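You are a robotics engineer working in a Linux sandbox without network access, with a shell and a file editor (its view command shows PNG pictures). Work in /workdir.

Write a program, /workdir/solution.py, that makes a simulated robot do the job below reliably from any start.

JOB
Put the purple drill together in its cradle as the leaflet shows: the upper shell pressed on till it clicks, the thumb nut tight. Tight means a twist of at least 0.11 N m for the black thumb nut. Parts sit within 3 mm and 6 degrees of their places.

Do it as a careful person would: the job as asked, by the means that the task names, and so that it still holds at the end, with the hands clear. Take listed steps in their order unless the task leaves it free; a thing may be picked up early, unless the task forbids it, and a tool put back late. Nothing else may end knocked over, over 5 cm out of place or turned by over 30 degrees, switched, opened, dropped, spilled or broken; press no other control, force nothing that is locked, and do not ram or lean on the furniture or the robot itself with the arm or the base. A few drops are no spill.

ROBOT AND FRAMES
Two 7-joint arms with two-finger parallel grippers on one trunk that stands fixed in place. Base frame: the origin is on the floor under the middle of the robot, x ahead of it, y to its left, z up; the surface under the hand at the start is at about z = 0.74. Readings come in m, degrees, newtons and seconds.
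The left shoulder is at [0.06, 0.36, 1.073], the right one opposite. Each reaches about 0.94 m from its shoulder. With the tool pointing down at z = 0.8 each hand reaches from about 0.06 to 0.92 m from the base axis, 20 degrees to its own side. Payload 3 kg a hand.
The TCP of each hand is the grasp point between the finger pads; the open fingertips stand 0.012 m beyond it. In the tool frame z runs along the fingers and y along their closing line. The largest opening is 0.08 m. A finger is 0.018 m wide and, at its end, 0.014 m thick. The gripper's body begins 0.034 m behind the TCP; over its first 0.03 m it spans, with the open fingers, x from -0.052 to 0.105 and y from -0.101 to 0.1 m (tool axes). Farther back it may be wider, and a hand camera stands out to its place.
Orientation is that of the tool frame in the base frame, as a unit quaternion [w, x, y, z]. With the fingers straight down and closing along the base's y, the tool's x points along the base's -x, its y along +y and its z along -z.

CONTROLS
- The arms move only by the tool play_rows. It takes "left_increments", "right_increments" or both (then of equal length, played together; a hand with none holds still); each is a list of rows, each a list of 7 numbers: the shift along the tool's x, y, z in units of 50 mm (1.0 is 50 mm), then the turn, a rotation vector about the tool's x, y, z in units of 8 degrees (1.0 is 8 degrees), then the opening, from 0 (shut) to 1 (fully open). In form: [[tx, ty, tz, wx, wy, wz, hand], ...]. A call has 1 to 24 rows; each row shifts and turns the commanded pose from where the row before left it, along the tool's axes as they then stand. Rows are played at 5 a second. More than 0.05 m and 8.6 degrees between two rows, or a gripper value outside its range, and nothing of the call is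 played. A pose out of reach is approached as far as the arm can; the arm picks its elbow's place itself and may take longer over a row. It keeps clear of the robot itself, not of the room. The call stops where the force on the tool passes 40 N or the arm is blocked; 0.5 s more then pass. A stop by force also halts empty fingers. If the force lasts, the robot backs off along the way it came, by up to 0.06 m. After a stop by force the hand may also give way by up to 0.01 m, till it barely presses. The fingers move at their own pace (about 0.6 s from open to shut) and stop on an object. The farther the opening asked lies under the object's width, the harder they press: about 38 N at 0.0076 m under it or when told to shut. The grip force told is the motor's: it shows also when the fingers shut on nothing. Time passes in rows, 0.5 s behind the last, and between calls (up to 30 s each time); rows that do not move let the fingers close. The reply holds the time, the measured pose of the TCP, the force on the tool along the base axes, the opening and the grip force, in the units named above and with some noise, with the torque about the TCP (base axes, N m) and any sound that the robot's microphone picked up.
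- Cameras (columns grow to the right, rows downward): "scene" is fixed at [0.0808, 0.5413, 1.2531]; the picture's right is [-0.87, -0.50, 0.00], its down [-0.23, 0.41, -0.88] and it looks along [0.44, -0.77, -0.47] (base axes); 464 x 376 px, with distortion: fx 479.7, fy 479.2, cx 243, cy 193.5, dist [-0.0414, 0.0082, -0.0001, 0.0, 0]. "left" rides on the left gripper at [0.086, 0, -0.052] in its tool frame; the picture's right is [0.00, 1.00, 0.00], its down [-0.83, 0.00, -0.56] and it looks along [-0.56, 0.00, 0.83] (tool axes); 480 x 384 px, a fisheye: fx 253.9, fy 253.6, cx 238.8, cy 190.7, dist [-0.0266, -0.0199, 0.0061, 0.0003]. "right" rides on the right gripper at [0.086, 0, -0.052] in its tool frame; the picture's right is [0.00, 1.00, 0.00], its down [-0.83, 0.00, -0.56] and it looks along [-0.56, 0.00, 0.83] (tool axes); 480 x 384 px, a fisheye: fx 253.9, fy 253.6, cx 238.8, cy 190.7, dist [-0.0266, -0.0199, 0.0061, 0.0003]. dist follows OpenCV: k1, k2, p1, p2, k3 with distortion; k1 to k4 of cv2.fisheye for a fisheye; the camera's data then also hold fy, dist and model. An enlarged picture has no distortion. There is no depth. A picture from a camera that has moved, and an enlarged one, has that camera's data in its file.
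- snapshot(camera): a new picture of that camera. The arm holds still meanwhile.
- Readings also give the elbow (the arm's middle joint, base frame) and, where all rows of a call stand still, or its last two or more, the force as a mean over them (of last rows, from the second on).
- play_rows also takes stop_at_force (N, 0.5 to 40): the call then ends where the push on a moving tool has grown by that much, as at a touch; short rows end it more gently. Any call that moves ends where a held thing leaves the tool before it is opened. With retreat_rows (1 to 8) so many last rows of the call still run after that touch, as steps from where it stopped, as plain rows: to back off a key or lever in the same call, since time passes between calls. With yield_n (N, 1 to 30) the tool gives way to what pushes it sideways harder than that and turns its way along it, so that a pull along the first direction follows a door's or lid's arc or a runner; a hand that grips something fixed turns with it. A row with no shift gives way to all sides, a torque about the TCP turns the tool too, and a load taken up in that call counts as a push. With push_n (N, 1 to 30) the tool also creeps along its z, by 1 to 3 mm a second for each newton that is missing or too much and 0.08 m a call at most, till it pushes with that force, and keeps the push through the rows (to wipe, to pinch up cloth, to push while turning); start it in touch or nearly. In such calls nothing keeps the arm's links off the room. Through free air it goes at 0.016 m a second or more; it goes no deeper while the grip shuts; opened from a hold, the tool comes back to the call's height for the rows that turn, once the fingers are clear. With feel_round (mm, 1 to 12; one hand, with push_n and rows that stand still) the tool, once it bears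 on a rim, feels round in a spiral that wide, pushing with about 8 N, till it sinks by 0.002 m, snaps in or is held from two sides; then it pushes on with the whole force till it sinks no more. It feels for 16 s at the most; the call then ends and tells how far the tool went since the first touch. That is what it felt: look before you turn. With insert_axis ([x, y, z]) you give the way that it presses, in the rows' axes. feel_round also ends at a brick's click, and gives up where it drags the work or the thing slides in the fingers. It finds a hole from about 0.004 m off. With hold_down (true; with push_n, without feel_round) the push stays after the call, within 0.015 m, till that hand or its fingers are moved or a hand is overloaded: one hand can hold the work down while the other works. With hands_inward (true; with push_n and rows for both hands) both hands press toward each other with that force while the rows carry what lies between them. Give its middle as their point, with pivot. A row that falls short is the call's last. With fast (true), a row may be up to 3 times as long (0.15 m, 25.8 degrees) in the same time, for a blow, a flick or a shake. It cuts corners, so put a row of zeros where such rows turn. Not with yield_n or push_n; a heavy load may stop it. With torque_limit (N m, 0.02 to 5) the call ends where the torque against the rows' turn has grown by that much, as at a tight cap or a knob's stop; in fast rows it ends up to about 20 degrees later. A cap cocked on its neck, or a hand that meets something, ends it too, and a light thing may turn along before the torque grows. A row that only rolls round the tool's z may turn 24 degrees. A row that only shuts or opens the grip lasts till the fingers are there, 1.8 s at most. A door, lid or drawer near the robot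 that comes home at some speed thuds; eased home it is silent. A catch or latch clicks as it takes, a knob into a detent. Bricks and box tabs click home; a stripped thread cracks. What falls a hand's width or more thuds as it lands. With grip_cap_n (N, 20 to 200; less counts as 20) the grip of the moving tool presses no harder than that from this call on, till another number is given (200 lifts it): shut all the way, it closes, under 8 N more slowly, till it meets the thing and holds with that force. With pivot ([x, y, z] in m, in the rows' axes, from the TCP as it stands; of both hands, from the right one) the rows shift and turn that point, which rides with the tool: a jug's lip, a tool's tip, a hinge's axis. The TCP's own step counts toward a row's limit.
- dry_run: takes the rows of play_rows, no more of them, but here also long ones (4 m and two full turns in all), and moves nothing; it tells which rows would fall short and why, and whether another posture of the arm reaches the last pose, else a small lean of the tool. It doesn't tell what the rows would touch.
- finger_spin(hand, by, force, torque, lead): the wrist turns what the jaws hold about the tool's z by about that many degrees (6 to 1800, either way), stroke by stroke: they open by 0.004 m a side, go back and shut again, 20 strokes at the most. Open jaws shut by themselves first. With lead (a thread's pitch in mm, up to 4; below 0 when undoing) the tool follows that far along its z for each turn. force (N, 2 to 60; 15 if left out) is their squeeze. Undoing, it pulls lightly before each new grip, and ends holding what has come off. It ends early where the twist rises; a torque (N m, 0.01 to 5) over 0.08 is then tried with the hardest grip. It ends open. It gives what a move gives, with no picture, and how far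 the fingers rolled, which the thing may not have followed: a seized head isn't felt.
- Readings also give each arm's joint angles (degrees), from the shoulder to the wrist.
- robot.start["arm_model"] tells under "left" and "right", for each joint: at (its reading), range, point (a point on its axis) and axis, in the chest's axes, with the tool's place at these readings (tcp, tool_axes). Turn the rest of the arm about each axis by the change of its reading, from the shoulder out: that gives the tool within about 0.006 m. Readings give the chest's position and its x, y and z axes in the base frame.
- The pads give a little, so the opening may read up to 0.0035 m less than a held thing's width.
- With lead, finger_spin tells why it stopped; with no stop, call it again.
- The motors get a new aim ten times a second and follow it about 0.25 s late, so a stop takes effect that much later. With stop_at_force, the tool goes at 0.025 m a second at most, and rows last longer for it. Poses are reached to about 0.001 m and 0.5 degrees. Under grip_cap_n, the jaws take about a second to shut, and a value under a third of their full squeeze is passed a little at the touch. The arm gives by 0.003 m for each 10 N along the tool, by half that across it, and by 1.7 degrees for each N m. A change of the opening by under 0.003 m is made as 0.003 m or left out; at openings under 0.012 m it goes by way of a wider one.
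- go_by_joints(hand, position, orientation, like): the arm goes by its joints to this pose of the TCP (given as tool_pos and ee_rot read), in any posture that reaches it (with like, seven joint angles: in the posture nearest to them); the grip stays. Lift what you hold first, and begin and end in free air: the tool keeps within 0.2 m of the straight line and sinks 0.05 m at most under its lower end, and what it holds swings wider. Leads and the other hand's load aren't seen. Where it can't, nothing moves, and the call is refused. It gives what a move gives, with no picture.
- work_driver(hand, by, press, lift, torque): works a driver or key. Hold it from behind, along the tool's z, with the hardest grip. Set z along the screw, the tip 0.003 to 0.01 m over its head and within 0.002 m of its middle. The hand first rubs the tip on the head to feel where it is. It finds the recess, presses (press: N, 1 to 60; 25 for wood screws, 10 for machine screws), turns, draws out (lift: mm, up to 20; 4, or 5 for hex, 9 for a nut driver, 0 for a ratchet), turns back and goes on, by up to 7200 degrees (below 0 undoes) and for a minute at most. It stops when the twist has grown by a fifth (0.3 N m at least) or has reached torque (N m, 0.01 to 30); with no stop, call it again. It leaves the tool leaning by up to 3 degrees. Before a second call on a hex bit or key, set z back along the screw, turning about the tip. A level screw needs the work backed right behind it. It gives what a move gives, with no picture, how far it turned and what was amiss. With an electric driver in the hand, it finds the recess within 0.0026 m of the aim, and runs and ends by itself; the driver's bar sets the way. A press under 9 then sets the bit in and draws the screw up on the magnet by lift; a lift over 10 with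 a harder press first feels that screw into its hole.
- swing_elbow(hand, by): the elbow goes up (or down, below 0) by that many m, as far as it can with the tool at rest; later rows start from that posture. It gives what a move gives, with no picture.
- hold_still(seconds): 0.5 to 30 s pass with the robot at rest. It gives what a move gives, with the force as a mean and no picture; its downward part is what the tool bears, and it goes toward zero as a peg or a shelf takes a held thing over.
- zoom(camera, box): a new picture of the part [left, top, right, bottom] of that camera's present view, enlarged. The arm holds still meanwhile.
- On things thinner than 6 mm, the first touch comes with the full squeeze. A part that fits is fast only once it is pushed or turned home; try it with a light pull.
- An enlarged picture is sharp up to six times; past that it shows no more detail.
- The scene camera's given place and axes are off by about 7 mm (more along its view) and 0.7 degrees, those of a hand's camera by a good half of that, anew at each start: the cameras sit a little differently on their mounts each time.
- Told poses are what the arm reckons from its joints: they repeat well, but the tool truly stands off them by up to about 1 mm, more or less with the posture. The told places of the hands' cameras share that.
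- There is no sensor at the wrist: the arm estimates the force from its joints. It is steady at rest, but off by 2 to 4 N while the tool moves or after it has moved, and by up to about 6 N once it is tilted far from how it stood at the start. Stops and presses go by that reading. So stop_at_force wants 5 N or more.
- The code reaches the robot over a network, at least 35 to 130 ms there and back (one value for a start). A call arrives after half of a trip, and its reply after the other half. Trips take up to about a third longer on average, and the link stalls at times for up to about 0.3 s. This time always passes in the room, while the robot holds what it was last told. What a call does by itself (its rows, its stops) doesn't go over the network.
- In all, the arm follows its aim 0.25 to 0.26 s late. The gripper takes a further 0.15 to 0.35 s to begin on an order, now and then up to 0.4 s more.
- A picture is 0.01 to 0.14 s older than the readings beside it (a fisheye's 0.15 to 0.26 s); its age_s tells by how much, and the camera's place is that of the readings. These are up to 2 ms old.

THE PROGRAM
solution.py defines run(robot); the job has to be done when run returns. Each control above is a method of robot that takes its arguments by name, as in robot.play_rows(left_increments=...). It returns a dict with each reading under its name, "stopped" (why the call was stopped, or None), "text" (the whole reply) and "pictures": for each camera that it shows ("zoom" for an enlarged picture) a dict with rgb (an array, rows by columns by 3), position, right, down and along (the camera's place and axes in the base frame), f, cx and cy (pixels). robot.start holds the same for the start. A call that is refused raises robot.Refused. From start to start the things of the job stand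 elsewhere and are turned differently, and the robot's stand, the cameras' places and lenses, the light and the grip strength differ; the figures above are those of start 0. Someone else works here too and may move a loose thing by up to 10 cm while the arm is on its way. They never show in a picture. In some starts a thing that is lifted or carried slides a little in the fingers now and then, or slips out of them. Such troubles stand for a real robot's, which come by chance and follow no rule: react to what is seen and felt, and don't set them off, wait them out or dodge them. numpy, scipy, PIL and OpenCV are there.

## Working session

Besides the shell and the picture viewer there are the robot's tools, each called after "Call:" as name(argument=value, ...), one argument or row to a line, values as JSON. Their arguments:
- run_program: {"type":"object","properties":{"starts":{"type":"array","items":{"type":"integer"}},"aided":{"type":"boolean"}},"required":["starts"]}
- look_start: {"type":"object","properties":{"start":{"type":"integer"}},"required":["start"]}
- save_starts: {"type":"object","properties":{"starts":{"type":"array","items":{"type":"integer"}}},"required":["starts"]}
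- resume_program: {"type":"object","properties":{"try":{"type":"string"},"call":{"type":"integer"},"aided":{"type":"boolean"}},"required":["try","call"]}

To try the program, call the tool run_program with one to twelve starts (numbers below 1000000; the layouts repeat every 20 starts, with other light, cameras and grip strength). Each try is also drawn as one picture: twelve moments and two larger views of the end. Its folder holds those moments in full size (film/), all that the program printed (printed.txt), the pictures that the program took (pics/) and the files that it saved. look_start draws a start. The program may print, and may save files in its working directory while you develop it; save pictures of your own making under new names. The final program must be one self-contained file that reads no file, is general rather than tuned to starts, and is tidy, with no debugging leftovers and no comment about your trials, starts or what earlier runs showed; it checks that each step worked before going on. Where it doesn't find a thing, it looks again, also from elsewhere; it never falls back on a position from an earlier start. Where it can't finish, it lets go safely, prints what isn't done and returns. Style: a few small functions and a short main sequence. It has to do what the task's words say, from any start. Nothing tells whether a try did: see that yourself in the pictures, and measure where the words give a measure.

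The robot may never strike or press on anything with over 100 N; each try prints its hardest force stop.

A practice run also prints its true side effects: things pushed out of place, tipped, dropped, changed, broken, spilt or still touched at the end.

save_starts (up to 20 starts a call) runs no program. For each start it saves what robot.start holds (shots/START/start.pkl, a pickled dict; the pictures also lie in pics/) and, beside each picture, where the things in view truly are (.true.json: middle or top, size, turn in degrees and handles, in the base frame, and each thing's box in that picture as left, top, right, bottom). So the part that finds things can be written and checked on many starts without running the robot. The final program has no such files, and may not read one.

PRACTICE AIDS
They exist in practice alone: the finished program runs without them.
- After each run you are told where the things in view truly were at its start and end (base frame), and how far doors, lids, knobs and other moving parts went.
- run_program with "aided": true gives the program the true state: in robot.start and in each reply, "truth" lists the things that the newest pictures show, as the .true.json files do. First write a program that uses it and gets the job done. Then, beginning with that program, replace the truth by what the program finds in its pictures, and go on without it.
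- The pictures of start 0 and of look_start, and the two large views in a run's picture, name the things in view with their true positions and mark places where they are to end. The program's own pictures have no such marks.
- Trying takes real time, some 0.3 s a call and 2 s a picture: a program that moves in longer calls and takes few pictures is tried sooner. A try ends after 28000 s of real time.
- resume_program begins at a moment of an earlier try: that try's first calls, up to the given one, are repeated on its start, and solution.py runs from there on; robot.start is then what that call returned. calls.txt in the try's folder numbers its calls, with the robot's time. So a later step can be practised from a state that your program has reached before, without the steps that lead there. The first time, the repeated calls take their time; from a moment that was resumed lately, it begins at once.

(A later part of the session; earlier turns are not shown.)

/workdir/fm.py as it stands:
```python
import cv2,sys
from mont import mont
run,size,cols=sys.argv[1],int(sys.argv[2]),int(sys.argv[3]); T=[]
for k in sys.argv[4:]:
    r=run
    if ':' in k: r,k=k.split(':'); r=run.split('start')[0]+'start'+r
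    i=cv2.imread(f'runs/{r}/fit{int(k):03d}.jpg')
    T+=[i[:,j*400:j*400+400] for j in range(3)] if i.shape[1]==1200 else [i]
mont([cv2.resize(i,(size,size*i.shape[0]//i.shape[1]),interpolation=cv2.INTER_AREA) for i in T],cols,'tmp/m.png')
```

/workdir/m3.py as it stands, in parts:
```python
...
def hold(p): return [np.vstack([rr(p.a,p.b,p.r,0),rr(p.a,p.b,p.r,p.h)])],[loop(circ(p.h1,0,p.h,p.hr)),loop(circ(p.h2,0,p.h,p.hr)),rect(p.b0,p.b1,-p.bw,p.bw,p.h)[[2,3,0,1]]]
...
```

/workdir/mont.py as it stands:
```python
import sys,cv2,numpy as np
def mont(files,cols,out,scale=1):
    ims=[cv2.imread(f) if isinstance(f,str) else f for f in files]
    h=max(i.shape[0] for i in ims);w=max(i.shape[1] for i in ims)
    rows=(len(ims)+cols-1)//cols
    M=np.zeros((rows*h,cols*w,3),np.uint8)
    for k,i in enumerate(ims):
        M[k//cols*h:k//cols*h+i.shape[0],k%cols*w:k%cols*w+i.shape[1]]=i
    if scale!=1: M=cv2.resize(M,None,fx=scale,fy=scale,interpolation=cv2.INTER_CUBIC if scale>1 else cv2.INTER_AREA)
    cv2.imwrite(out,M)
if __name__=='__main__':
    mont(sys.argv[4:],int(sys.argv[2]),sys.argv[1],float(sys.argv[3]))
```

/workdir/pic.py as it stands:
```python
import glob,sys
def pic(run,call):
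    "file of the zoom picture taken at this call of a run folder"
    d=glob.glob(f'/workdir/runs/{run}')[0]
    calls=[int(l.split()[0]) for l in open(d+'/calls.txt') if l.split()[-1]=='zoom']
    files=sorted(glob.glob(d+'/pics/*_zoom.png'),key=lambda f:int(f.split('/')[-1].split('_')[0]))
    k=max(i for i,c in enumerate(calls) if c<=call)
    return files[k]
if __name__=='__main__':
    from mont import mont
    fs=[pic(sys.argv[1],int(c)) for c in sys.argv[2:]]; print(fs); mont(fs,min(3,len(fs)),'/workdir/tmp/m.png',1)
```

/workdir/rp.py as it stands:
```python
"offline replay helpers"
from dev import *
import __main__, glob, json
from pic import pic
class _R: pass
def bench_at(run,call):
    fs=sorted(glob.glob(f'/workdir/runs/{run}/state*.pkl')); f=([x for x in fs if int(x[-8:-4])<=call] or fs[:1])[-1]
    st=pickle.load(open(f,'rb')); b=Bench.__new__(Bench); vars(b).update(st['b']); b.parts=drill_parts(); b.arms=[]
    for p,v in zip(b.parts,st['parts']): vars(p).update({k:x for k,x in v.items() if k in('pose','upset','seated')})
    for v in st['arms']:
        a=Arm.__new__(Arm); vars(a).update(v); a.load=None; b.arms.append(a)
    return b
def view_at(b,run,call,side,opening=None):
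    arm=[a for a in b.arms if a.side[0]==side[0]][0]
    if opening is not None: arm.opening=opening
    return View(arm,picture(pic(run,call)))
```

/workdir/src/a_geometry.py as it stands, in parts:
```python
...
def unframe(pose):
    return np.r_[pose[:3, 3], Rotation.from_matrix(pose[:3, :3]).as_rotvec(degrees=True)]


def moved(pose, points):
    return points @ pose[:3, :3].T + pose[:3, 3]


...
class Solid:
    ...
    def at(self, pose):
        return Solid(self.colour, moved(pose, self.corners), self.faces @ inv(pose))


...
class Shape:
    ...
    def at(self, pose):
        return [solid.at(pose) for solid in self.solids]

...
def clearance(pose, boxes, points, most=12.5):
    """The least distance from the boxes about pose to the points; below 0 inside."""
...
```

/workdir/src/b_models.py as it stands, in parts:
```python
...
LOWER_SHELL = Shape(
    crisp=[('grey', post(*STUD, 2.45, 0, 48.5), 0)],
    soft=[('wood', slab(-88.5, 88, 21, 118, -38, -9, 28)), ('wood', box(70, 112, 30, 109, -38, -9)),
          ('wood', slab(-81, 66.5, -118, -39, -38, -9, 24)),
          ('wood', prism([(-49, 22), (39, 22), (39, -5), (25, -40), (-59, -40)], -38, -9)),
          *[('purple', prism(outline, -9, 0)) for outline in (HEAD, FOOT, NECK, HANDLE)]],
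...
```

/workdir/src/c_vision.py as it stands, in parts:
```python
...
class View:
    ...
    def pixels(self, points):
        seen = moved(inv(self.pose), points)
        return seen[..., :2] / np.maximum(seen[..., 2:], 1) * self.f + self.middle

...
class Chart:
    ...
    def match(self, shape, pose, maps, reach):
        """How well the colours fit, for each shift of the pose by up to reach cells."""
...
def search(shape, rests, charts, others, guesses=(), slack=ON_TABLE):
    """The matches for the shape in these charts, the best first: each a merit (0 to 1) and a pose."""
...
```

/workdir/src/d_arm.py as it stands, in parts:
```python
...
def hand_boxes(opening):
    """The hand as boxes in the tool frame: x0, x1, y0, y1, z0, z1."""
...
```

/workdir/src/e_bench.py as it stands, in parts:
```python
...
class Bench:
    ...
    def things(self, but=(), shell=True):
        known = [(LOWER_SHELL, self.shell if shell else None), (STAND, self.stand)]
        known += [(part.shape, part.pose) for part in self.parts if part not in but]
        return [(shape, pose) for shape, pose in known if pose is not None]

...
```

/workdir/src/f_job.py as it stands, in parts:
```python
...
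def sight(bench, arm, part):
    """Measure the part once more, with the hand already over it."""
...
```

```bash
cd /workdir && sed -i 's/print }/print }/' lg2 && cat > lg3 <<'E'
#!/bin/bash
awk -v a=$2 -v b=$3 '{ if (match($0,/#[0-9]+/)) n=substr($0,RSTART+1,RLENGTH-1)+0; if (n>=a && n<=b) print }' runs/$1/log.txt | grep -v "settle\|search\|let_go\|locate\|STOP: None\| find \| recover\|\] take\|\] set_down\|\] put_in\|CHECKP" | sed 's/^ *//; s/  */ /g; s/\[ /[/g; s/-0\. /0 /g; s/ 0\. / 0 /g; s/play_rows {.stop_at_force.: \([0-9]*\)} STOP.*F \[/touch\1 F [/; s/\] \[0\.[0-9., ]*\] op/] op/; s/ \[0\.[0-9., ]*\] op/ op/' | uniq | cut -c1-${4:-150}
E
chmod +x lg3; grep -h "^ *cal " runs/027_start1[89]/log.txt; ./lg3 027_start18 590 800; echo; ./lg3 027_start19 585 843
```

```text
cal left [4.33, 1.11, -9.67, 0.13, -0.2, 0.08] [671.43, 46.84, 780.06, 0.17, -0.12, -90.34]
cal right [0.25, -1.34, -3.51, -0.29, 0.57, 0.25] [670.43, 47.11, 778.5, 0.06, 0.03, -90.14]
cal left [-1.47, 0.91, -5.36, 0.05, 0.22, 0.1] [719.46, -2.37, 778.43, -0.03, 0.06, -90.28]
cal right [-5.1, -1.46, -4.07, -0.32, -0.49, 0.02] [720.94, -2.92, 779.4, 0.03, 0.0, -90.39]
#599 fit51 BOARD moved [0 0.1 0.1 0 -0.1 -0.5] merit 0.78
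#599 fit52 BOARD moved [0. 0 0. 0 -0.1 0 ] merit 0.78
held vs plan [0 0.1 0.1 0 -0.1 -0.5] opening 19.400000000000002 err [-0.4 0.1 -44.7] yaw -0.5 tilt 0
#606 hold53 same [-0.5 0 0.3 0.3 -0.2 -0.2] speed board shift 0.15 op 19.4
lowered [0.3 0 -0.1 0.1 0.2 0.1] lift 0
#616 inspect54 speed board [-0.1 -2.6 1.8 -1.6 -1.3 -0.3] 0.82 NOTSIT err [-2.7 -0.7 1.3] yaw 179.6 tilt 0
#616 [742s] press
#621 touch9 F [1.9, -2.4, -0.1] pos op 0.0 []
#624 inspect55 speed board [-0.8 -0.4 -0.8 -0.5 -0.4 -0.1] 0.77 err [-0.4 0 -1.3] yaw 179.8 tilt 0
#624 [748s] place work light
spot work light [819.9 157.2 749.5 0 0 86.4] err [0.2 0.2 -0.5] yaw -0.6 tilt 0
plan left cost 53 pitch 12 roll 0 w 26 open 38 lift 4 seat goal [592.7 16.3 779.8 0.2 -0.1 -90.3]
#637 fit56 LOWER_SHELL moved [0.5 0 0 0 0 -0.2] merit 0.79
#644 sight57 [0.1 -2.7 0.4 0 0 0.1] [0.64, 0.64, 0.29, 0.24, 0.15, 0.6, 0.64] err [2.9 0.1 -0.2] yaw -0.5 tilt 0
#657 fit58 LIGHT moved [0.2 0.7 0.6 -0.4 0.3 0.4] merit 0.63
#657 fit59 LIGHT moved [-0.1 -0.4 -0.1 -1.1 0.6 -0.2] merit 0.67
held vs plan [0.2 0.7 0.6 -0.4 0.3 0.4] opening 25.1 err [2.6 -0.3 -43.5] yaw -0.1 tilt 0
#665 hold60 same [1.5 0 -1.4 0.1 2.4 0.4] work light shift 0.44 op 25.1
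#667 touch7 F [0.3, -0.6, -0.6] pos op 0.0251 []
#670 hold61 same [1.6 0.1 -1.4 0 2.4 0.3] work light shift 0.45 op 25.1
#678 touch7 F [-0.3, -0.5, 0.3] pos op 0.0251 []
#681 hold62 same [1.5 0.1 -1.4 0 2.5 0.2] work light shift 0.48 op 25.1
#691 touch7 F [0.0, -0.3, 0.2] pos op 0.0251 []
#694 hold63 same [1.2 0 -0.7 -0.4 0.4 0 ] work light shift 0.29 op 25.1
#707 touch7 F [0.5, 0.1, -0.5] pos op 0.0251 []
#710 hold64 same [1.1 0 -0.7 -0.3 0.4 0 ] work light shift 0.29 op 25.1
#715 touch7 F [0.0, 0.3, -0.4] pos op 0.0251 []
#718 hold65 same [1.5 0.1 -1.4 0.1 2.6 0.2] work light shift 0.49 op 25.1
#723 touch7 F [-0.3, 0.4, 1.3] pos op 0.0251 []
#726 hold66 same [1.2 0 -0.8 -0.3 0.4 0.1] work light shift 0.3 op 25.1
#728 touch7 F [0.0, -0.5, 0.1] pos op 0.0251 []
#731 hold67 same [1. 0 -0.6 -0.4 0.3 0 ] work light shift 0.27 op 25.1
#744 touch7 F [0.2, 0.3, 0.6] pos op 0.0251 []
#747 hold68 same [1.6 0.1 -1.4 0 2.5 0.2] work light shift 0.48 op 25.1
#760 touch7 F [-0.6, 0.9, 0.1] pos op 0.0251 []
#763 hold69 same [1.1 0 -0.7 -0.3 0.3 0.1] work light shift 0.29 op 25.1
#776 touch7 F [0.4, -0.7, -0.9] pos op 0.0251 []
#779 hold70 same [1.5 0.1 -1.4 0.1 2.5 0.2] work light shift 0.47 op 25.1
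lowered [-0.2 -1.7 4.5 0.2 -0.1 -0.2] lift 4
#797 inspect71 work light [-0.5 0.1 -0.2 0 -0.1 -0.1] 0.76 err [0.8 -0.2 0.6] yaw -0.5 tilt 0
#797 [888s] place contact block

#588 inspect59 contact block [-0.1 0.1 0.2 0.3 0 0.2] 0.81 err [0.2 -0.3 0.6] yaw -0.2 tilt 0
#588 [778s] place upper shell
spot upper shell [633.5 215.5 740.3 0 0 142. ] err [-1.5 0.5 -0.2] yaw 0.0 tilt 0
plan left cost 7 pitch 0 roll 0 w 44 open 56 lift 0 seat goal [719.5 -2.4 778.4 0 0.1 -90.3]
#602 fit60 LOWER_SHELL moved [-0.1 -0.3 0.1 0 0. -0.1] merit 0.72
#607 sight61 [0.1 -0.4 -0.1 0 0 -0.1] [0.85, 0.85, 0.85, 0.57, 0.45, 0.44, 0.85] err [-1.3 0.9 -0.3] yaw -0.0 tilt 0
#614 fit62 UPPER_SHELL moved [0.1 -0.6 -0.1 0.1 -0.1 0.5] merit 0.74
#614 fit63 UPPER_SHELL moved [0.1 0.1 -0.1 0 -0.2 0 ] merit 0.75
held vs plan [0.1 -0.6 -0.1 0.1 -0.1 0.5] opening 42.7 err [-0.8 1.3 -45.6] yaw -0.8 tilt 0
#621 hold64 same [-0.1 0 0.1 0 -0.1 0 ] upper shell shift 0.1 op 42.7
#623 touch7 F [-0.1, -0.8, 0.9] pos op 0.0427 []
#626 hold65 SLID [-0.2 -0.1 0.3 0 1.6 0 ] upper shell shift 1.03 op 42.7
#639 touch7 F [-2.4, 0.1, -0.6] pos op 0.0427 []
#642 hold66 same [0. 0 0 0.1 0 0 ] upper shell shift 0.06 op 42.7
#655 touch7 F [-3.2, 1.0, 0.8] pos op 0.0427 []
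#658 hold67 same [0. 0 0 0. -0.1 0 ] upper shell shift 0.08 op 42.7
#671 touch7 F [0.6, -0.6, 0.7] pos op 0.0427 []
#674 hold68 same [0.2 0 -0.1 0.1 -1. 0 ] upper shell shift 0.75 op 42.7
#687 touch7 F [2.0, 1.4, 0.6] pos op 0.0427 []
#690 hold69 same [0.2 0 -0.1 0.1 -1.1 0 ] upper shell shift 0.76 op 42.7
lowered [0.8 -0.6 2.8 0.2 0.1 0.3] lift 0
#708 inspect70 upper shell [0. -0.5 1. 0.5 -0.1 0.2] 0.84 err [-1.1 0.6 -1.1] yaw -0.1 tilt 0
#708 [905s] press_shut upper shell
#708 [905s] press
#716 touch30 F [-1.3, -0.7, 2.7] pos op 0.0 ['heard: snap']
#719 inspect71 upper shell [-0.7 0.5 0.7 0 -0.4 0 ] 0.83 err [0.4 -0.1 0.6] yaw -0.4 tilt 0
#719 [923s] place bit holder
spot bit holder [834. -226.4 746.4 0 0 127.5] err [1. -0.4 0.4] yaw -0.5 tilt 0
plan right cost 34 pitch -6 roll 0 w 18 open 30 lift 0 seat goal [642.6 20.6 806.5 0 0. -90.4]
#729 fit72 LOWER_SHELL moved [-0.8 0.5 0.2 0 0 -0.1] merit 0.63
#734 sight73 [-0.1 0.1 0.1 0 0. 0 ] [0.87, 0.41, 0.87, 0.42, 0.35, 0.31, 0.35] err [1. -0.5 0.5] yaw -0.6 tilt 0
#744 fit74 HOLDER moved [-0.3 0 0.2 0.1 -0.1 0.4] merit 0.82
#744 fit75 HOLDER moved [0.3 0 0.2 0.2 -0.1 0 ] merit 0.82
held vs plan [-0.3 0 0.2 0.1 -0.1 0.4] opening 17.0 err [1.2 -0.9 -44.6] yaw -0.4 tilt 0
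#751 hold76 same [-0.2 0 0.2 0 -0.1 0.1] bit holder shift 0.05 op 17.0
lowered [0. 0.2 -0.3 0 0 0.3] lift 0
#769 inspect77 bit holder [-0.1 1. 0.3 0 -0.1 -0.4] 0.87 err [0.6 -0.3 0.8] yaw -0.8 tilt 0
#769 [978s] place thumb nut
spot thumb nut [666.8 -132.4 749.4 0 0 24. ] err [-0.2 -0.4 0.4] yaw -155.0 tilt 0
plan right cost 1 pitch 0 roll 0 w 22 open 34 lift 0 seat goal [642.7 43.6 822.2 0 0 -60.4]
#779 fit78 LOWER_SHELL moved [1. 0.3 -0.1 0 0. 0.1] merit 0.70
#784 sight79 [0.5 0.2 0 0. 0 0. ] [0.66, 0.22, 0.16, 0.15, 0.17, 0.15, 0.16] err [0.2 -0.1 0.4] yaw -155.0 tilt 0
#792 fit80 NUT moved [-0.6 0.7 0.4 0.1 0 -0.9] merit 0.55
#792 fit81 NUT moved [-0.8 0.8 -0.6 0.8 0.3 -0.2] merit 0.56
held vs plan [-0.6 0.7 0.4 0.1 0 -0.9] opening 22.1 err [0.9 0.1 -45.3] yaw -157.2 tilt 0
#798 hold82 same [3. 0 -1.9 -0.3 1.8 0 ] thumb nut shift 0.67 op 22.1
lowered [-0.5 -0.4 5. 0.1 0 0.1] lift 0
#816 inspect83 thumb nut [0.6 -0.4 4.4 -0.4 0.5 -0.3] 0.53 err [0.3 1. -0.4] yaw 172.3 tilt 0
#816 [1022s] tighten thumb nut
#821 inspect84 thumb nut [0.7 -0.3 4.5 -0.4 0.2 0.4] 0.56 err [0.4 0.9 -0.3] yaw 173.0 tilt 0
TEXT stops so far: 1, the hardest at 40 N | fingers rolled: 900.0 | strokes: 7
#825 inspect85 thumb nut [2.7 -0.3 3.9 0.1 -0.7 0.5] 0.58 NOTSIT err [0.4 -1.1 1.1] yaw -9.9 tilt 0
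TEXT stops so far: 1, the hardest at 40 N | fingers rolled: 900.0 | strokes: 7
#831 inspect86 thumb nut [2.5 -0.4 1.7 -0.2 -0.6 0.4] 0.56 NOTSIT err [0.4 -0.9 0.9] yaw 168.0 tilt 0
#833 finger_spin {'hand': 'right', 'by': 900, 'force': 15, 'torque': 0.18, 'lead': 0.8} STOP: the twist at the wrist rose to the torque asked for F [-
TEXT stops so far: 1, the hardest at 40 N | fingers rolled: 390.0 | strokes: 5 | stopped: the twist at the wrist rose to the torque asked for
#835 inspect87 thumb nut [1.8 0 1. 0 -0.7 -0.2] 0.54 err [0.7 -1.2 1.2] yaw 173.4 tilt 0
#836 [1180s] withdraw
END 843 1184s
```

```bash
cd /workdir && cat > lg3 <<'E'
#!/bin/bash
awk -v a=$2 -v b=$3 '{ if (match($0,/#[0-9]+/)) n=substr($0,RSTART+1,RLENGTH-1)+0; if (n>=a && n<=b) print }' runs/$1/log.txt | grep -v "settle\|search\|let_go\|locate\|STOP: None\| find \| recover\|\] take\|\] set_down\|\] put_in\|CHECKP" | sed 's/^ *//; s/  */ /g; s/\[ /[/g; s/-0\. /0 /g; s/ 0\. / 0 /g; s/play_rows {.stop_at_force.: \([0-9]*\)} STOP.*F \[/touch\1 F [/; /hold[0-9]/s/ \[0\.[0-9., ]*\] op/ op/; /sight[0-9]/s/\] \[\(0\.[0-9]*\)[0-9., ]*\]/] \1/' | uniq | cut -c1-${4:-150}
E
./lg3 027_start19 620 700 | grep touch; grep -n "40 N\|passed" runs/027_start19/log.txt | head -3 | cut -c1-250;  ./lg3 027_start19 115 200;  ./lg3 027_start5 440 490; ./lg3 027_start12 695 850 | grep -v "^spot\|recog"
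```

```text
#623 touch7 F [-0.1, -0.8, 0.9] pos [0.7002, 0.013, 0.8224] op 0.0427 []
#639 touch7 F [-2.4, 0.1, -0.6] pos [0.7009, 0.0122, 0.8106] op 0.0427 []
#655 touch7 F [-3.2, 1.0, 0.8] pos [0.7014, 0.0122, 0.8106] op 0.0427 []
#671 touch7 F [0.6, -0.6, 0.7] pos [0.6991, 0.0132, 0.8099] op 0.0427 []
#687 touch7 F [2.0, 1.4, 0.6] pos [0.6987, 0.013, 0.8051] op 0.0427 []
208:    #469 play_rows {} STOP: the force on the tool passed its limit at 40 N (the readings are from  F [-7.5, -1.0, 6.6] pos [0.5787, 0.0143, 0.7591] op 0.0252 []
356:      TEXT stops so far: 1, the hardest at 40 N | fingers rolled: 900.0 | strokes: 7
360:      TEXT stops so far: 1, the hardest at 40 N | fingers rolled: 900.0 | strokes: 7
spot upper shell [632.2 215. 740.4 0 0 142.1] err [-2.8 0 -0.1] yaw 0.1 tilt 0
spot gearbox [865. -50.7 762.6 0 0 85.4] err [-1. -0.7 0.6] yaw -0.6 tilt 0
spot motor [431.2 -273.2 758.7 0 0 105.1] err [2.2 -0.2 0.7] yaw -0.9 tilt 0
spot bit holder [834. -226.3 746.4 0 0 127.4] err [1. -0.3 0.4] yaw -0.6 tilt 0
spot direction slider [510.8 -58.3 769.4 0 0. 67.9] err [1.8 -0.3 0.4] yaw 179.9 tilt 0
spot trigger switch [692.3 -275.4 752.4 0 0 132.3] err [1.9 1. 0.4] yaw -0.7 tilt 0
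spot speed board [743.9 -342.7 751.4 0 0 -129. ] err [0.9 0.3 0.4] yaw -0.0 tilt 0
spot contact block [474.3 -149.6 751.4 0 0. -179.1] err [1.2 -0.1 0.4] yaw -0.1 tilt 0
spot work light [579.2 18.6 750.4 0 0 -114.9] err [0.1 -0.9 0.4] yaw 1.1 tilt 0
spot thumb nut [667.4 -131.4 749.4 0 0 24. ] err [0.4 0.6 0.4] yaw -155.0 tilt 0
#119 [191s] place gearbox
spot gearbox [865.8 -50.7 762.5 0 0 85.5] err [-0.2 -0.7 0.5] yaw -0.5 tilt 0
plan right cost 89 pitch -30 roll 9 w 0 open 0 lift 0 push goal [882.2 -118.8 762.5 0 0 85.5]
#125 [285s] nudge gearbox
#154 recognise3 [876.4 -90.1 762. -0.3 -0.4 81.2] [0.59]
FOUND gearbox [876.4 -90.1 762.6 0 0 81.2] tilt 0 upset False err [0.4 -1.1 0.6] yaw -0.8 tilt 0
spot gearbox [876. -89.9 762.5 0 0 81.2] err [0 -0.9 0.5] yaw -0.8 tilt 0
plan right cost 69 pitch 18 roll 11 w 44 open 49 lift 0 set down goal [560. -380. 762.6 0 0. 0 ]
#165 sight4 [0.4 -0.7 -0.1 0 0 0 ] 0.51 err [0.8 -0.6 0.5] yaw -0.8 tilt 0
#167 touch9 F [-3.1, -0.6, 1.2] pos [0.8661, -0.1394, 0.7931] op 0.0485 []
#173 fit5 GEARBOX moved [1.4 0 0.3 0.1 0.1 -0.7] merit 0.59
#173 fit6 GEARBOX moved [0.2 -0.3 0 0 0.1 -0.3] merit 0.59
held vs plan [1.4 0 0.3 0.1 0.1 -0.7] opening 43.0 err [-2.6 -0.1 -42.8] yaw 3.5 tilt 2
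#180 hold7 SLID [-0.5 0.4 0.4 -0.3 2. 0.8] gearbox shift 0.93 op 43.0
spot gearbox [562.1 -380.8 762.5 0 0 86.2] err [0.1 -0.8 0.5] yaw -0.8 tilt 0
plan right cost 9 pitch 0 roll 0 w 43 open 55 lift 0 seat goal [789.9 -80.4 779.4 0 0. -90.4]
#199 fit8 LOWER_SHELL moved [-0.3 0.8 0 0 0 0 ] merit 0.83
#442 sight46 [-1.3 -0.2 0 0 0 0.9] 0.6 err [-0.9 0.1 -0.4] yaw -0.7 tilt 0
#448 fit47 UPPER_SHELL moved [-0.2 -0.1 0.2 0.2 0 0 ] merit 0.92
#448 fit48 UPPER_SHELL moved [0. 0 0.1 0 0 0 ] merit 0.92
held vs plan [-0.2 -0.1 0.2 0.2 0 0 ] opening 42.9 err [-0.3 0.1 -44.6] yaw -0.8 tilt 0
#454 hold49 same [0 0 0 0. 0 -0.] upper shell shift 0.03 op 42.9
#467 touch7 F [1.0, -0.5, 2.8] pos [0.6508, 0.0617, 0.8196] op 0.0429 []
#470 hold50 SLID [0.4 0 0.4 -0.1 -4. -0.4] upper shell shift 4.02 op 42.9
lowered [-0.1 0.9 3.8 -0.1 -0.1 0.2] lift 0
#489 inspect51 upper shell [-0.1 0.3 1.6 -0.1 -0.1 -0.2] 0.89 err [-0.7 -0.3 0.5] yaw -0.6 tilt 0
#489 [570s] press_shut upper shell
#489 [570s] press
#695 inspect72 bit holder [0.2 0.2 0 0 0 0.4] 0.84 err [0.5 0.5 -0.2] yaw 0.2 tilt 0
#695 [884s] place thumb nut
plan right cost 20 pitch -24 roll 0 w 22 open 30 lift 0 seat goal [692.3 43.6 821.5 -0.2 0.1 -165.2]
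#705 fit73 LOWER_SHELL moved [0.7 0.5 -0.1 0 0. 0 ] merit 0.59
#710 sight74 [0.1 -0.1 0.1 0 0 0.9] 0.72 err [-0.4 -0.4 -0.4] yaw 47.9 tilt 0
#712 touch9 F [2.4, 1.6, 0.3] pos [0.6361, -0.0148, 0.7649] op 0.0312 []
#713 touch9 F [0.2, 0.1, 1.5] pos [0.6363, -0.0147, 0.7645] op 0.0312 []
!! Mishap the fingers met something on their way in
#717 [907s] place thumb nut
FOUND thumb nut [639.6 -15.4 748.5 0 0 -110.1] tilt 0 upset False err [-0.4 -0.4 -0.5] yaw 48.9 tilt 0
plan right cost 19 pitch 18 roll 0 w 22 open 30 lift 0 seat goal [692.3 43.6 821.5 0 0.1 -30.2]
#746 fit76 LOWER_SHELL moved [0. -0.1 0.1 0 0 0. ] merit 0.36
#751 sight77 [-0.3 0.2 0.1 0 0 -6.3] 0.44 err [-0.1 -0.3 -0.4] yaw 42.6 tilt 0
#753 touch9 F [-0.5, 2.9, -2.8] pos [0.6344, -0.0143, 0.7729] op 0.031 []
#754 touch9 F [-0.8, 1.1, -0.5] pos [0.6344, -0.0139, 0.7729] op 0.031 []
!! Mishap the fingers met something on their way in
#758 [958s] place thumb nut
FOUND thumb nut [639.7 -15.4 748.5 0 0 111.3] tilt 0 upset False err [-0.3 -0.4 -0.5] yaw -89.7 tilt 0
plan right cost 21 pitch 12 roll 0 w 22 open 34 lift 0 seat goal [692.3 43.6 821.5 0 0.1 -45.2]
#788 fit79 LOWER_SHELL moved [0 -0.1 0.2 0 0 0 ] merit 0.36
#793 sight80 [0.1 0.4 0 0 0 4.6] 0.44 err [0.1 -0.5 -0.4] yaw 51.6 tilt 0
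#796 touch9 F [0.8, -0.3, 1.3] pos [0.6348, -0.0169, 0.7623] op 0.0342 []
#797 touch9 F [0.6, 0.8, 0.7] pos [0.6347, -0.0166, 0.7623] op 0.0342 []
!! Mishap the fingers met something on their way in
#801 [1015s] place thumb nut
FOUND thumb nut [639.6 -15.4 748.5 0 0 113.7] tilt 0 upset False err [-0.4 -0.4 -0.5] yaw -87.3 tilt 0
plan right cost 20 pitch -24 roll 0 w 22 open 34 lift 0 seat goal [692.3 43.6 821.5 -0.2 0.1 -165.2]
#830 fit82 LOWER_SHELL moved [0.6 0.6 -0.1 0 0. 0 ] merit 0.60
#835 sight83 [0.2 0.1 0 0 0 0.1] 0.76 err [-0.4 -0.4 -0.5] yaw 55.1 tilt 0
#845 fit84 NUT moved [0. 0.1 0.2 -0.1 0 -0.3] merit 0.31
#845 fit85 NUT moved [-0.3 1.3 1.5 -0.9 0.4 -0.1] merit 0.34
held vs plan [0. 0.1 0.2 -0.1 0 -0.3] opening 22.1 err [-0.7 0.2 -44.1] yaw 54.8 tilt 1
```

```bash
cd /workdir && ./lg3 027_start19 430 515; python fm.py 027_start12 400 4 74 77 80 83 84 19:45 19:46 19:47
```

```text
#430 hold41 same [-0.6 0 0.4 0.2 -0.4 0.1] speed board shift 0.12 op 19.0
lowered [0.2 0.5 0.3 0.2 -0.1 0.1] lift 0
#438 inspect42 speed board [0 -0.5 -0.1 -0.5 -0.2 -0.4] 0.89 err [0. 0.3 0.3] yaw -179.8 tilt 0
#438 [668s] place work light
spot work light [579.9 18.9 750.4 0 0 -115.8] err [0.7 -0.6 0.4] yaw 0.2 tilt 0
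plan right cost 34 pitch -24 roll 0 w 26 open 34 lift 0 set down goal [580. -220. 750.4 0 0. 150. ]
#449 sight43 [-0.1 0 -0.1 0 0. -0.1] 0.79 err [0.7 -0.5 0.3] yaw 0.1 tilt 0
#455 touch9 F [-3.7, -0.3, 1.4] pos [0.5775, 0.0158, 0.7604] op 0.0341 []
#469 play_rows {} STOP: the force on the tool passed its limit at 40 N (the readings are from F [-7.5, -1.0, 6.6] pos [0.5787, 0.0143, 0.7591] op 0.02
#471 fit44 LIGHT moved [0. 2. -1.2 -0.3 0 0 ] merit 0.76
#471 fit45 LIGHT moved [0.1 -0.5 -0.7 -0.2 -0.1 0.2] merit 0.79
held vs plan [0. 2. -1.2 -0.3 0 0 ] opening 25.2 err [-0.6 -0.8 -42.8] yaw 0.1 tilt 1
#477 hold46 same [1. -0.1 -0.5 -0.4 -1.6 0.3] work light shift 0.38 op 25.2
spot work light [579.7 -219.9 750.4 0 0 150. ] err [0.4 -0.4 0.4] yaw 0.0 tilt 0
plan right cost 4 pitch 0 roll 0 w 18 open 30 lift 0 seat goal [642.2 -33.4 779.4 0 0. -90.4]
#492 fit47 LOWER_SHELL moved [0.3 0.6 0 0 0 -0.2] merit 0.72
#497 sight48 [-0.1 -0.1 0 0 0 -0.1] 0.81 err [0.5 -0.3 0.4] yaw -0.1 tilt 0
#504 fit49 LIGHT moved [-0.5 0 -0.1 0 -0.1 0 ] merit 0.75
#504 fit50 LIGHT moved [0.1 0 0.2 -0.3 0.1 -0.2] merit 0.75
held vs plan [-0.5 0 -0.1 0 -0.1 0 ] opening 16.8 err [0.9 -0.4 -41.8] yaw -0.1 tilt 1
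#511 hold51 SLID [0.8 -0.1 3. -0.2 0.6 -0.5] work light shift 3.09 op 16.8
```

View /workdir/tmp/m.png

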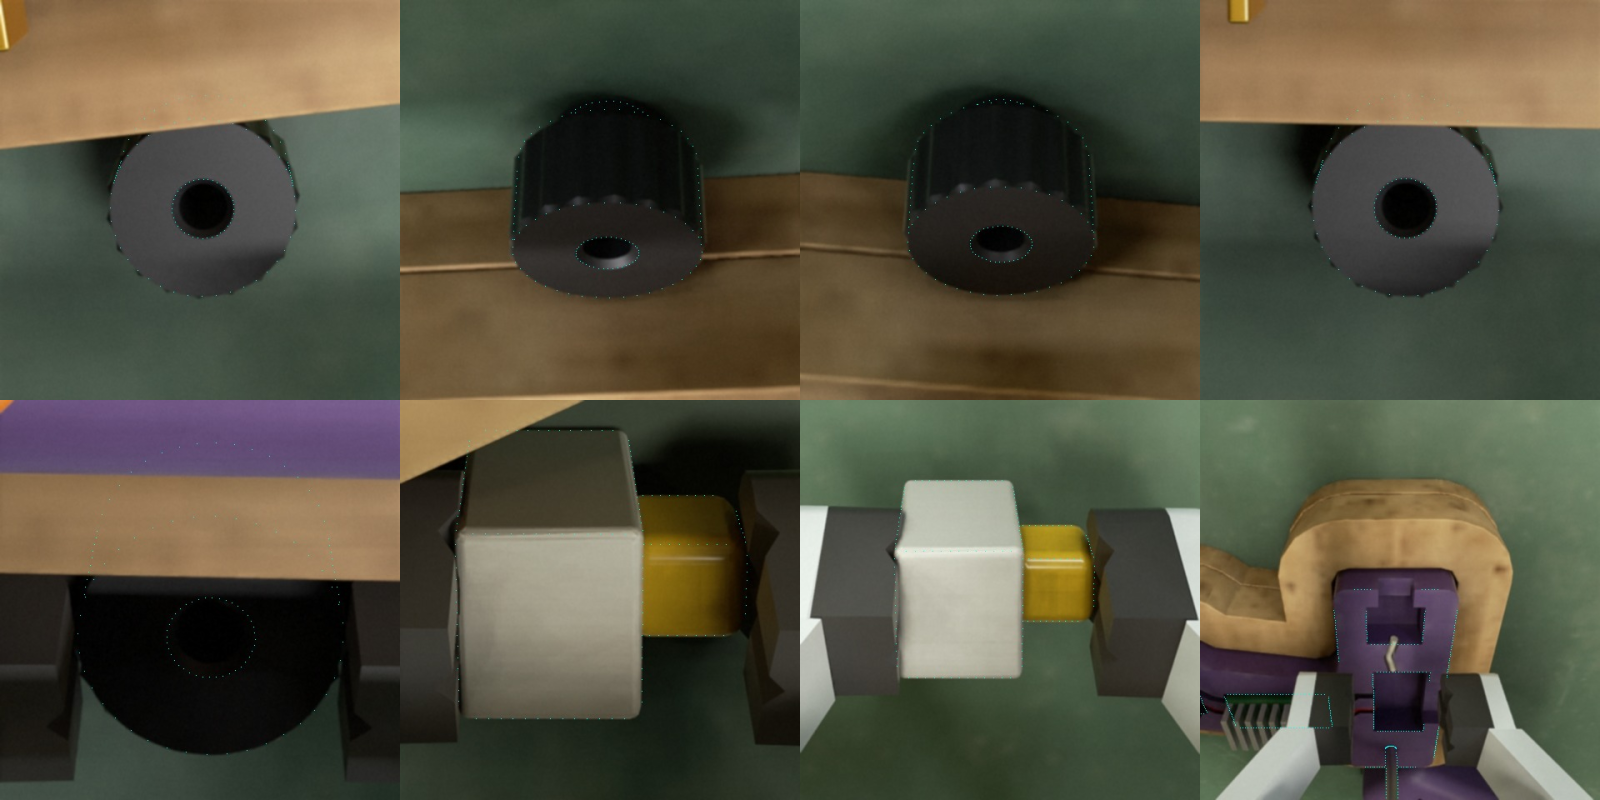

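```bash
cd /workdir && cat > t33.py <<'E'
from rp import *
for run,call,side,pos,op,k in (('027_start12',710,'r',(636.3,-14.7,764.5),31.2,9),('027_start12',751,'r',(634.4,-14.1,772.9),31,9),('027_start12',793,'r',(634.7,-16.7,762.3),34.2,9),
     ('027_start19',449,'r',(577.5,15.8,760.4),34.1,5),('027_start19',449,'r',(578.7,14.3,759.1),25.2,5),('027_start19',165,'r',(866.1,-139.4,793.1),48.5,0)):
    b=bench_at(run,call); v=view_at(b,run,call,side); T=v.tool.copy(); T[:3,3]=pos; part=b.parts[k]
    P=np.vstack([moved(p,s.skin) for s,p in b.things([part])]); B=hand_boxes(op)
    c=[clearance(T,B[i:i+1],P) for i in range(len(B))]; i=int(np.argmin(c))
    q=moved(inv(T),P); o=np.maximum(B[i,::2]-q,q-B[i,1::2]); j=norm(np.maximum(o,0),axis=1).argmin()
    print(run,np.round(c,1).tolist(),'near',q[j].round(1),'shell fr',moved(inv(b.shell),P[j]).round(1),'tool in shell',unframe(inv(b.shell)@T)[:3].round(1),'x',(inv(b.shell)@T)[:3,0].round(2),'z',(inv(b.shell)@T)[:3,2].round(2))
E
python t33.py; grep -n "settle" runs/027_start19/log.txt | awk -F'#' '$2+0>=449 && $2+0<=471'; python fm.py 027_start19 480 3 43 44 12:73
```

```text
027_start12 [5.2, 12.4, 12.5, -0.1, 6.0, 12.5, 12.5, 12.5, 12.5, 10.7, 12.5, 12.5, 12.5] near [  8.9 -28.6  11.9] shell fr [ -14.4 -118.   -21.4] tool in shell [  12.6 -134.2  -14.3] x [0.11 0.91 0.41] z [ 0.05  0.41 -0.91]
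027_start12 [3.4, 12.5, 12.5, 7.2, 12.5, 12.5, 12.5, 12.5, 12.5, 12.5, 12.5, 12.5, 12.5] near [-12.3  30.5  12.7] shell fr [ -17.2 -118.   -14. ] tool in shell [  12.  -136.1   -5.9] x [-0.08 -0.95 -0.31] z [ 0.02  0.31 -0.95]
027_start12 [9.1, 12.5, 12.5, 2.3, 4.7, 9.2, 12.5, 12.5, 5.2, 12.5, 12.5, 12.5, 12.5] near [-11.3 -31.7  12.5] shell fr [  44.  -117.9  -26.4] tool in shell [  14.6 -135.8  -16.5] x [ 0.14 -0.97 -0.2 ] z [-0.03  0.2  -0.98]
027_start19 [12.5, 12.5, 12.5, 0.5, 3.0, 6.8, 12.5, 12.5, 12.5, 12.5, 12.5, 12.5, 12.5] near [  9.4 -31.   12.3] shell fr [ -39.9 -118.   -26.4] tool in shell [ -17.7 -143.6  -19. ] x [0.39 0.83 0.41] z [ 0.18  0.37 -0.91]
027_start19 [12.5, 12.5, 12.5, 1.3, 3.7, 6.0, 12.5, 12.5, 12.5, 12.5, 12.5, 12.5, 12.5] near [  9.9 -26.7  12.9] shell fr [ -34.3 -118.   -28.1] tool in shell [ -16.3 -142.4  -20.3] x [0.39 0.83 0.41] z [ 0.18  0.37 -0.91]
027_start19 [8.8, 12.5, 12.5, 12.5, 12.5, 12.5, 12.5, 12.5, 12.5, 12.5, 12.5, 12.5, 12.5] near [-10.1  44.8  18.3] shell fr [112. 109.  -9.] tool in shell [135.5 146.1  13.7] x [ 0.94 -0.14 -0.31] z [-0.27  0.25 -0.93]
204:    #454 settle [-0.3 -0.3  0.2  0.1  0.1 -0.2]
207:    #468 settle [-0.7 -1.1 -3.1  0.4  0.1 -0. ]
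```

View /workdir/tmp/m.png

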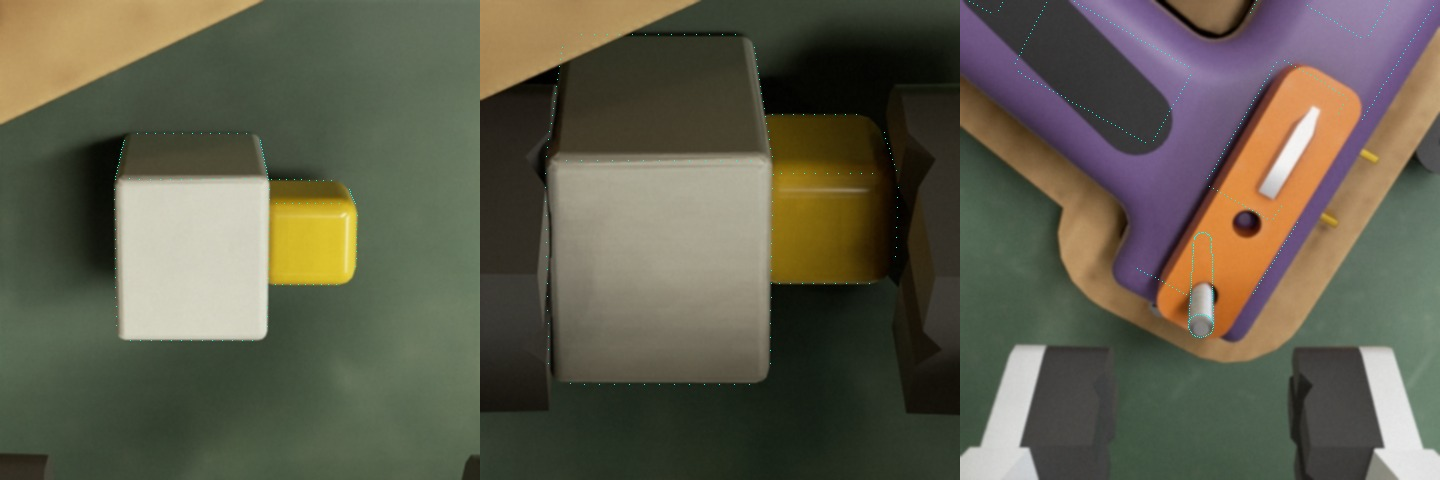

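```bash
cd /workdir && cat > t34.py <<'E'
from rp import *
run='027_start5'; b=bench_at(run,0)
calls=[int(l.split()[0]) for l in open(f'runs/{run}/calls.txt') if l.split()[-1]=='zoom']; print(calls[:24])
T=[]
for c in calls[15:22]:
    v=view_at(b,run,c,'r',80); im=np.clip(v.image*1.2,0,255).astype(np.uint8)[:,:,::-1].copy()
    for so in LOWER_SHELL.at(b.shell)[:4]:
        for z in (so.corners[:,2]<760,so.corners[:,2]>760):
            cv2.polylines(im,[cv2.convexHull(np.int32(v.pixels(so.corners[z]).round()))],True,(255,255,0) if z[1] else (0,0,255))
    T.append(im)
mont([T[i] for i in (0,1,2,3,4,5)],3,'tmp/m.png')
E
python t34.py
```

```text
[11, 15, 23, 27, 31, 35, 39, 43, 51, 56, 61, 66, 71, 76, 81, 89, 94, 99, 104, 109, 114, 119, 125, 130]
```

View /workdir/tmp/m.png

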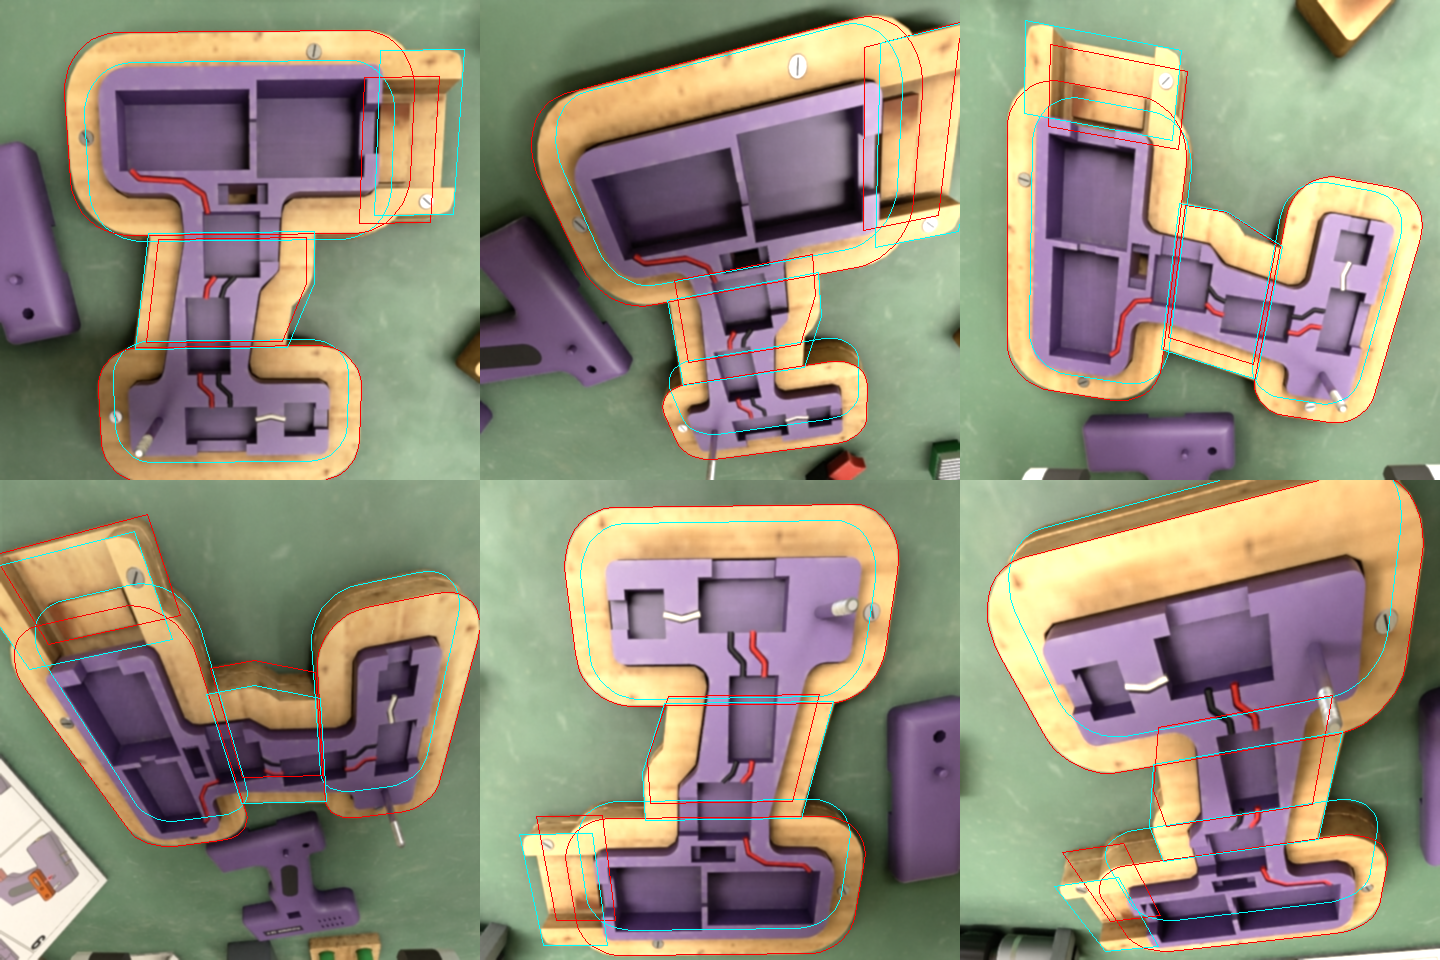

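```bash
cd /workdir && python - <<'E'
import glob,re,numpy as np
R={}
for f in sorted(glob.glob('runs/02[457]*/log.txt')):
    prev=''
    for l in open(f):
        m=re.search(r'hold(\d+) (\w+) \[(.*?)\] (.*?) shift ([\d.]+) \[(.*?)\]',l)
        if m and 'STOP: the force' not in prev: R.setdefault(m[4],[]).append((float(m[5]),f[5:8]+'_'+f.split('start')[1].split('/')[0],m[1],' '.join(m[3].split()),m[6]))
        if 'settle' not in l: prev=l
for k,v in R.items():
    print(k,sorted(x[0] for x in v))
for k,v in R.items():
    for x in v:
        if .6<x[0]<2: print(k,x)
E
```

```text
work light [0.05, 0.06, 0.2, 0.21, 0.24, 0.31, 0.34, 0.37, 0.38, 0.44, 0.44, 0.5, 0.5, 0.75, 0.75, 0.79, 0.84, 3.06, 3.09]
gearbox [0.03, 0.04, 0.05, 0.05, 0.06, 0.06, 0.06, 0.07, 0.08, 0.09, 0.09, 0.09, 0.1, 0.12, 0.12, 0.14, 0.14, 0.27, 0.39, 0.93]
contact block [0.08, 0.09, 0.11, 0.11, 0.12, 0.17, 0.23, 0.26, 0.26, 0.36, 0.42, 0.67]
motor [0.05, 0.08, 0.08, 0.08, 0.09, 0.12, 0.16, 0.25, 0.43, 1.17, 1.35]
trigger switch [0.04, 0.07, 0.08, 0.09, 0.09, 0.09, 0.13, 0.2, 0.23, 12.06]
direction slider [0.04, 0.09, 0.1, 0.17, 0.18, 0.19, 0.25, 0.26, 0.35, 0.47, 0.69, 0.81, 0.97, 0.98, 7.81]
speed board [0.06, 0.07, 0.12, 0.12, 0.14, 0.15, 0.16, 0.17, 0.17, 0.2, 0.2, 1.66]
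upper shell [0.03, 0.03, 0.04, 0.07, 0.07, 0.08, 0.1, 0.15, 0.16, 0.28]
bit holder [0.02, 0.03, 0.04, 0.05, 0.05, 0.06, 0.07, 0.1, 0.1, 0.11, 0.12]
thumb nut [0.05, 0.07, 0.07, 0.16, 0.19, 0.19, 0.27, 0.41, 0.59, 0.62, 0.67, 1.35, 3.8, 5.14]
work light (0.75, '024_18', '6', '-1. -0.1 -0.2 0. 3.1 -0.3', '0.61, 0.66, 0.5, 0.67, 0.62, 0.62, 0.66')
work light (0.75, '025_13', '60', '-1.6 -0. 0.7 0. 2.8 -0.1', '0.73, 0.73, 0.62, 0.7, 0.7, 0.76, 0.73')
work light (0.79, '025_2', '58', '0.1 -0. -1. -0.3 3.3 -0.1', '0.74, 0.72, 0.7, 0.75, 0.74, 0.53, 0.53')
work light (0.84, '027_13', '43', '-1.3 -0. 0.2 0. 3.3 -0.', '0.7, 0.73, 0.72, 0.62, 0.72, 0.68, 0.68')
gearbox (0.93, '027_19', '7', '-0.5 0.4 0.4 -0.3 2. 0.8', '0.64, 0.64, 0.64, 0.64, 0.64, 0.64, 0.64')
contact block (0.67, '027_13', '54', '-0.2 0.1 -0.5 0.5 1.8 -0.2', '0.72, 0.69, 0.75, 0.75, 0.54, 0.69, 0.72')
motor (1.17, '027_12', '17', '0.3 0. -0.9 0.6 -1. 0.2', '0.62, 0.61, 0.63, 0.61, 0.48, 0.49, 0.43')
motor (1.35, '027_5', '13', '-0.1 -0.6 1.5 -3.4 0. -0.4', '0.65, 0.64, 0.65, 0.55, 0.66, 0.46, 0.48')
direction slider (0.81, '027_12', '34', '2.1 -0.1 -0.8 -0.4 -3.1 0.3', '0.5, 0.5, 0.43, 0.5, 0.42, 0.5, 0.5')
direction slider (0.69, '027_13', '32', '2.1 -0.1 -0.1 0. -5. 0.1', '0.55, 0.57, 0.36, 0.57, 0.57, 0.46, 0.51')
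direction slider (0.97, '027_18', '34', '3.8 0.1 -0.7 0.3 -6.7 0.3', '0.55, 0.59, 0.59, 0.48, 0.6, 0.46, 0.6')
direction slider (0.98, '027_19', '35', '-0. 0.2 1.1 0.7 -1. 0.1', '0.63, 0.64, 0.64, 0.49, 0.63, 0.5, 0.61')
speed board (1.66, '027_18', '6', '-2.3 -0. 0.3 -0. -1.7 -0.', '0.56, 0.8, 0.82, 0.63, 0.63, 0.57, 0.62')
thumb nut (1.35, '025_16', '99', '-1.8 -0.1 2.3 -0.1 8.9 0.1', '0.79, 0.82, 0.77, 0.79, 0.81, 0.77, 0.77')
thumb nut (0.62, '027_12', '86', '-2.4 -0.2 1.1 -0.6 0.3 -0.3', '0.53, 0.44, 0.44, 0.45, 0.54, 0.45, 0.53')
thumb nut (0.67, '027_19', '82', '3. -0. -1.9 -0.3 1.8 0.', '0.51, 0.51, 0.51, 0.35, 0.31, 0.27, 0.36')
```

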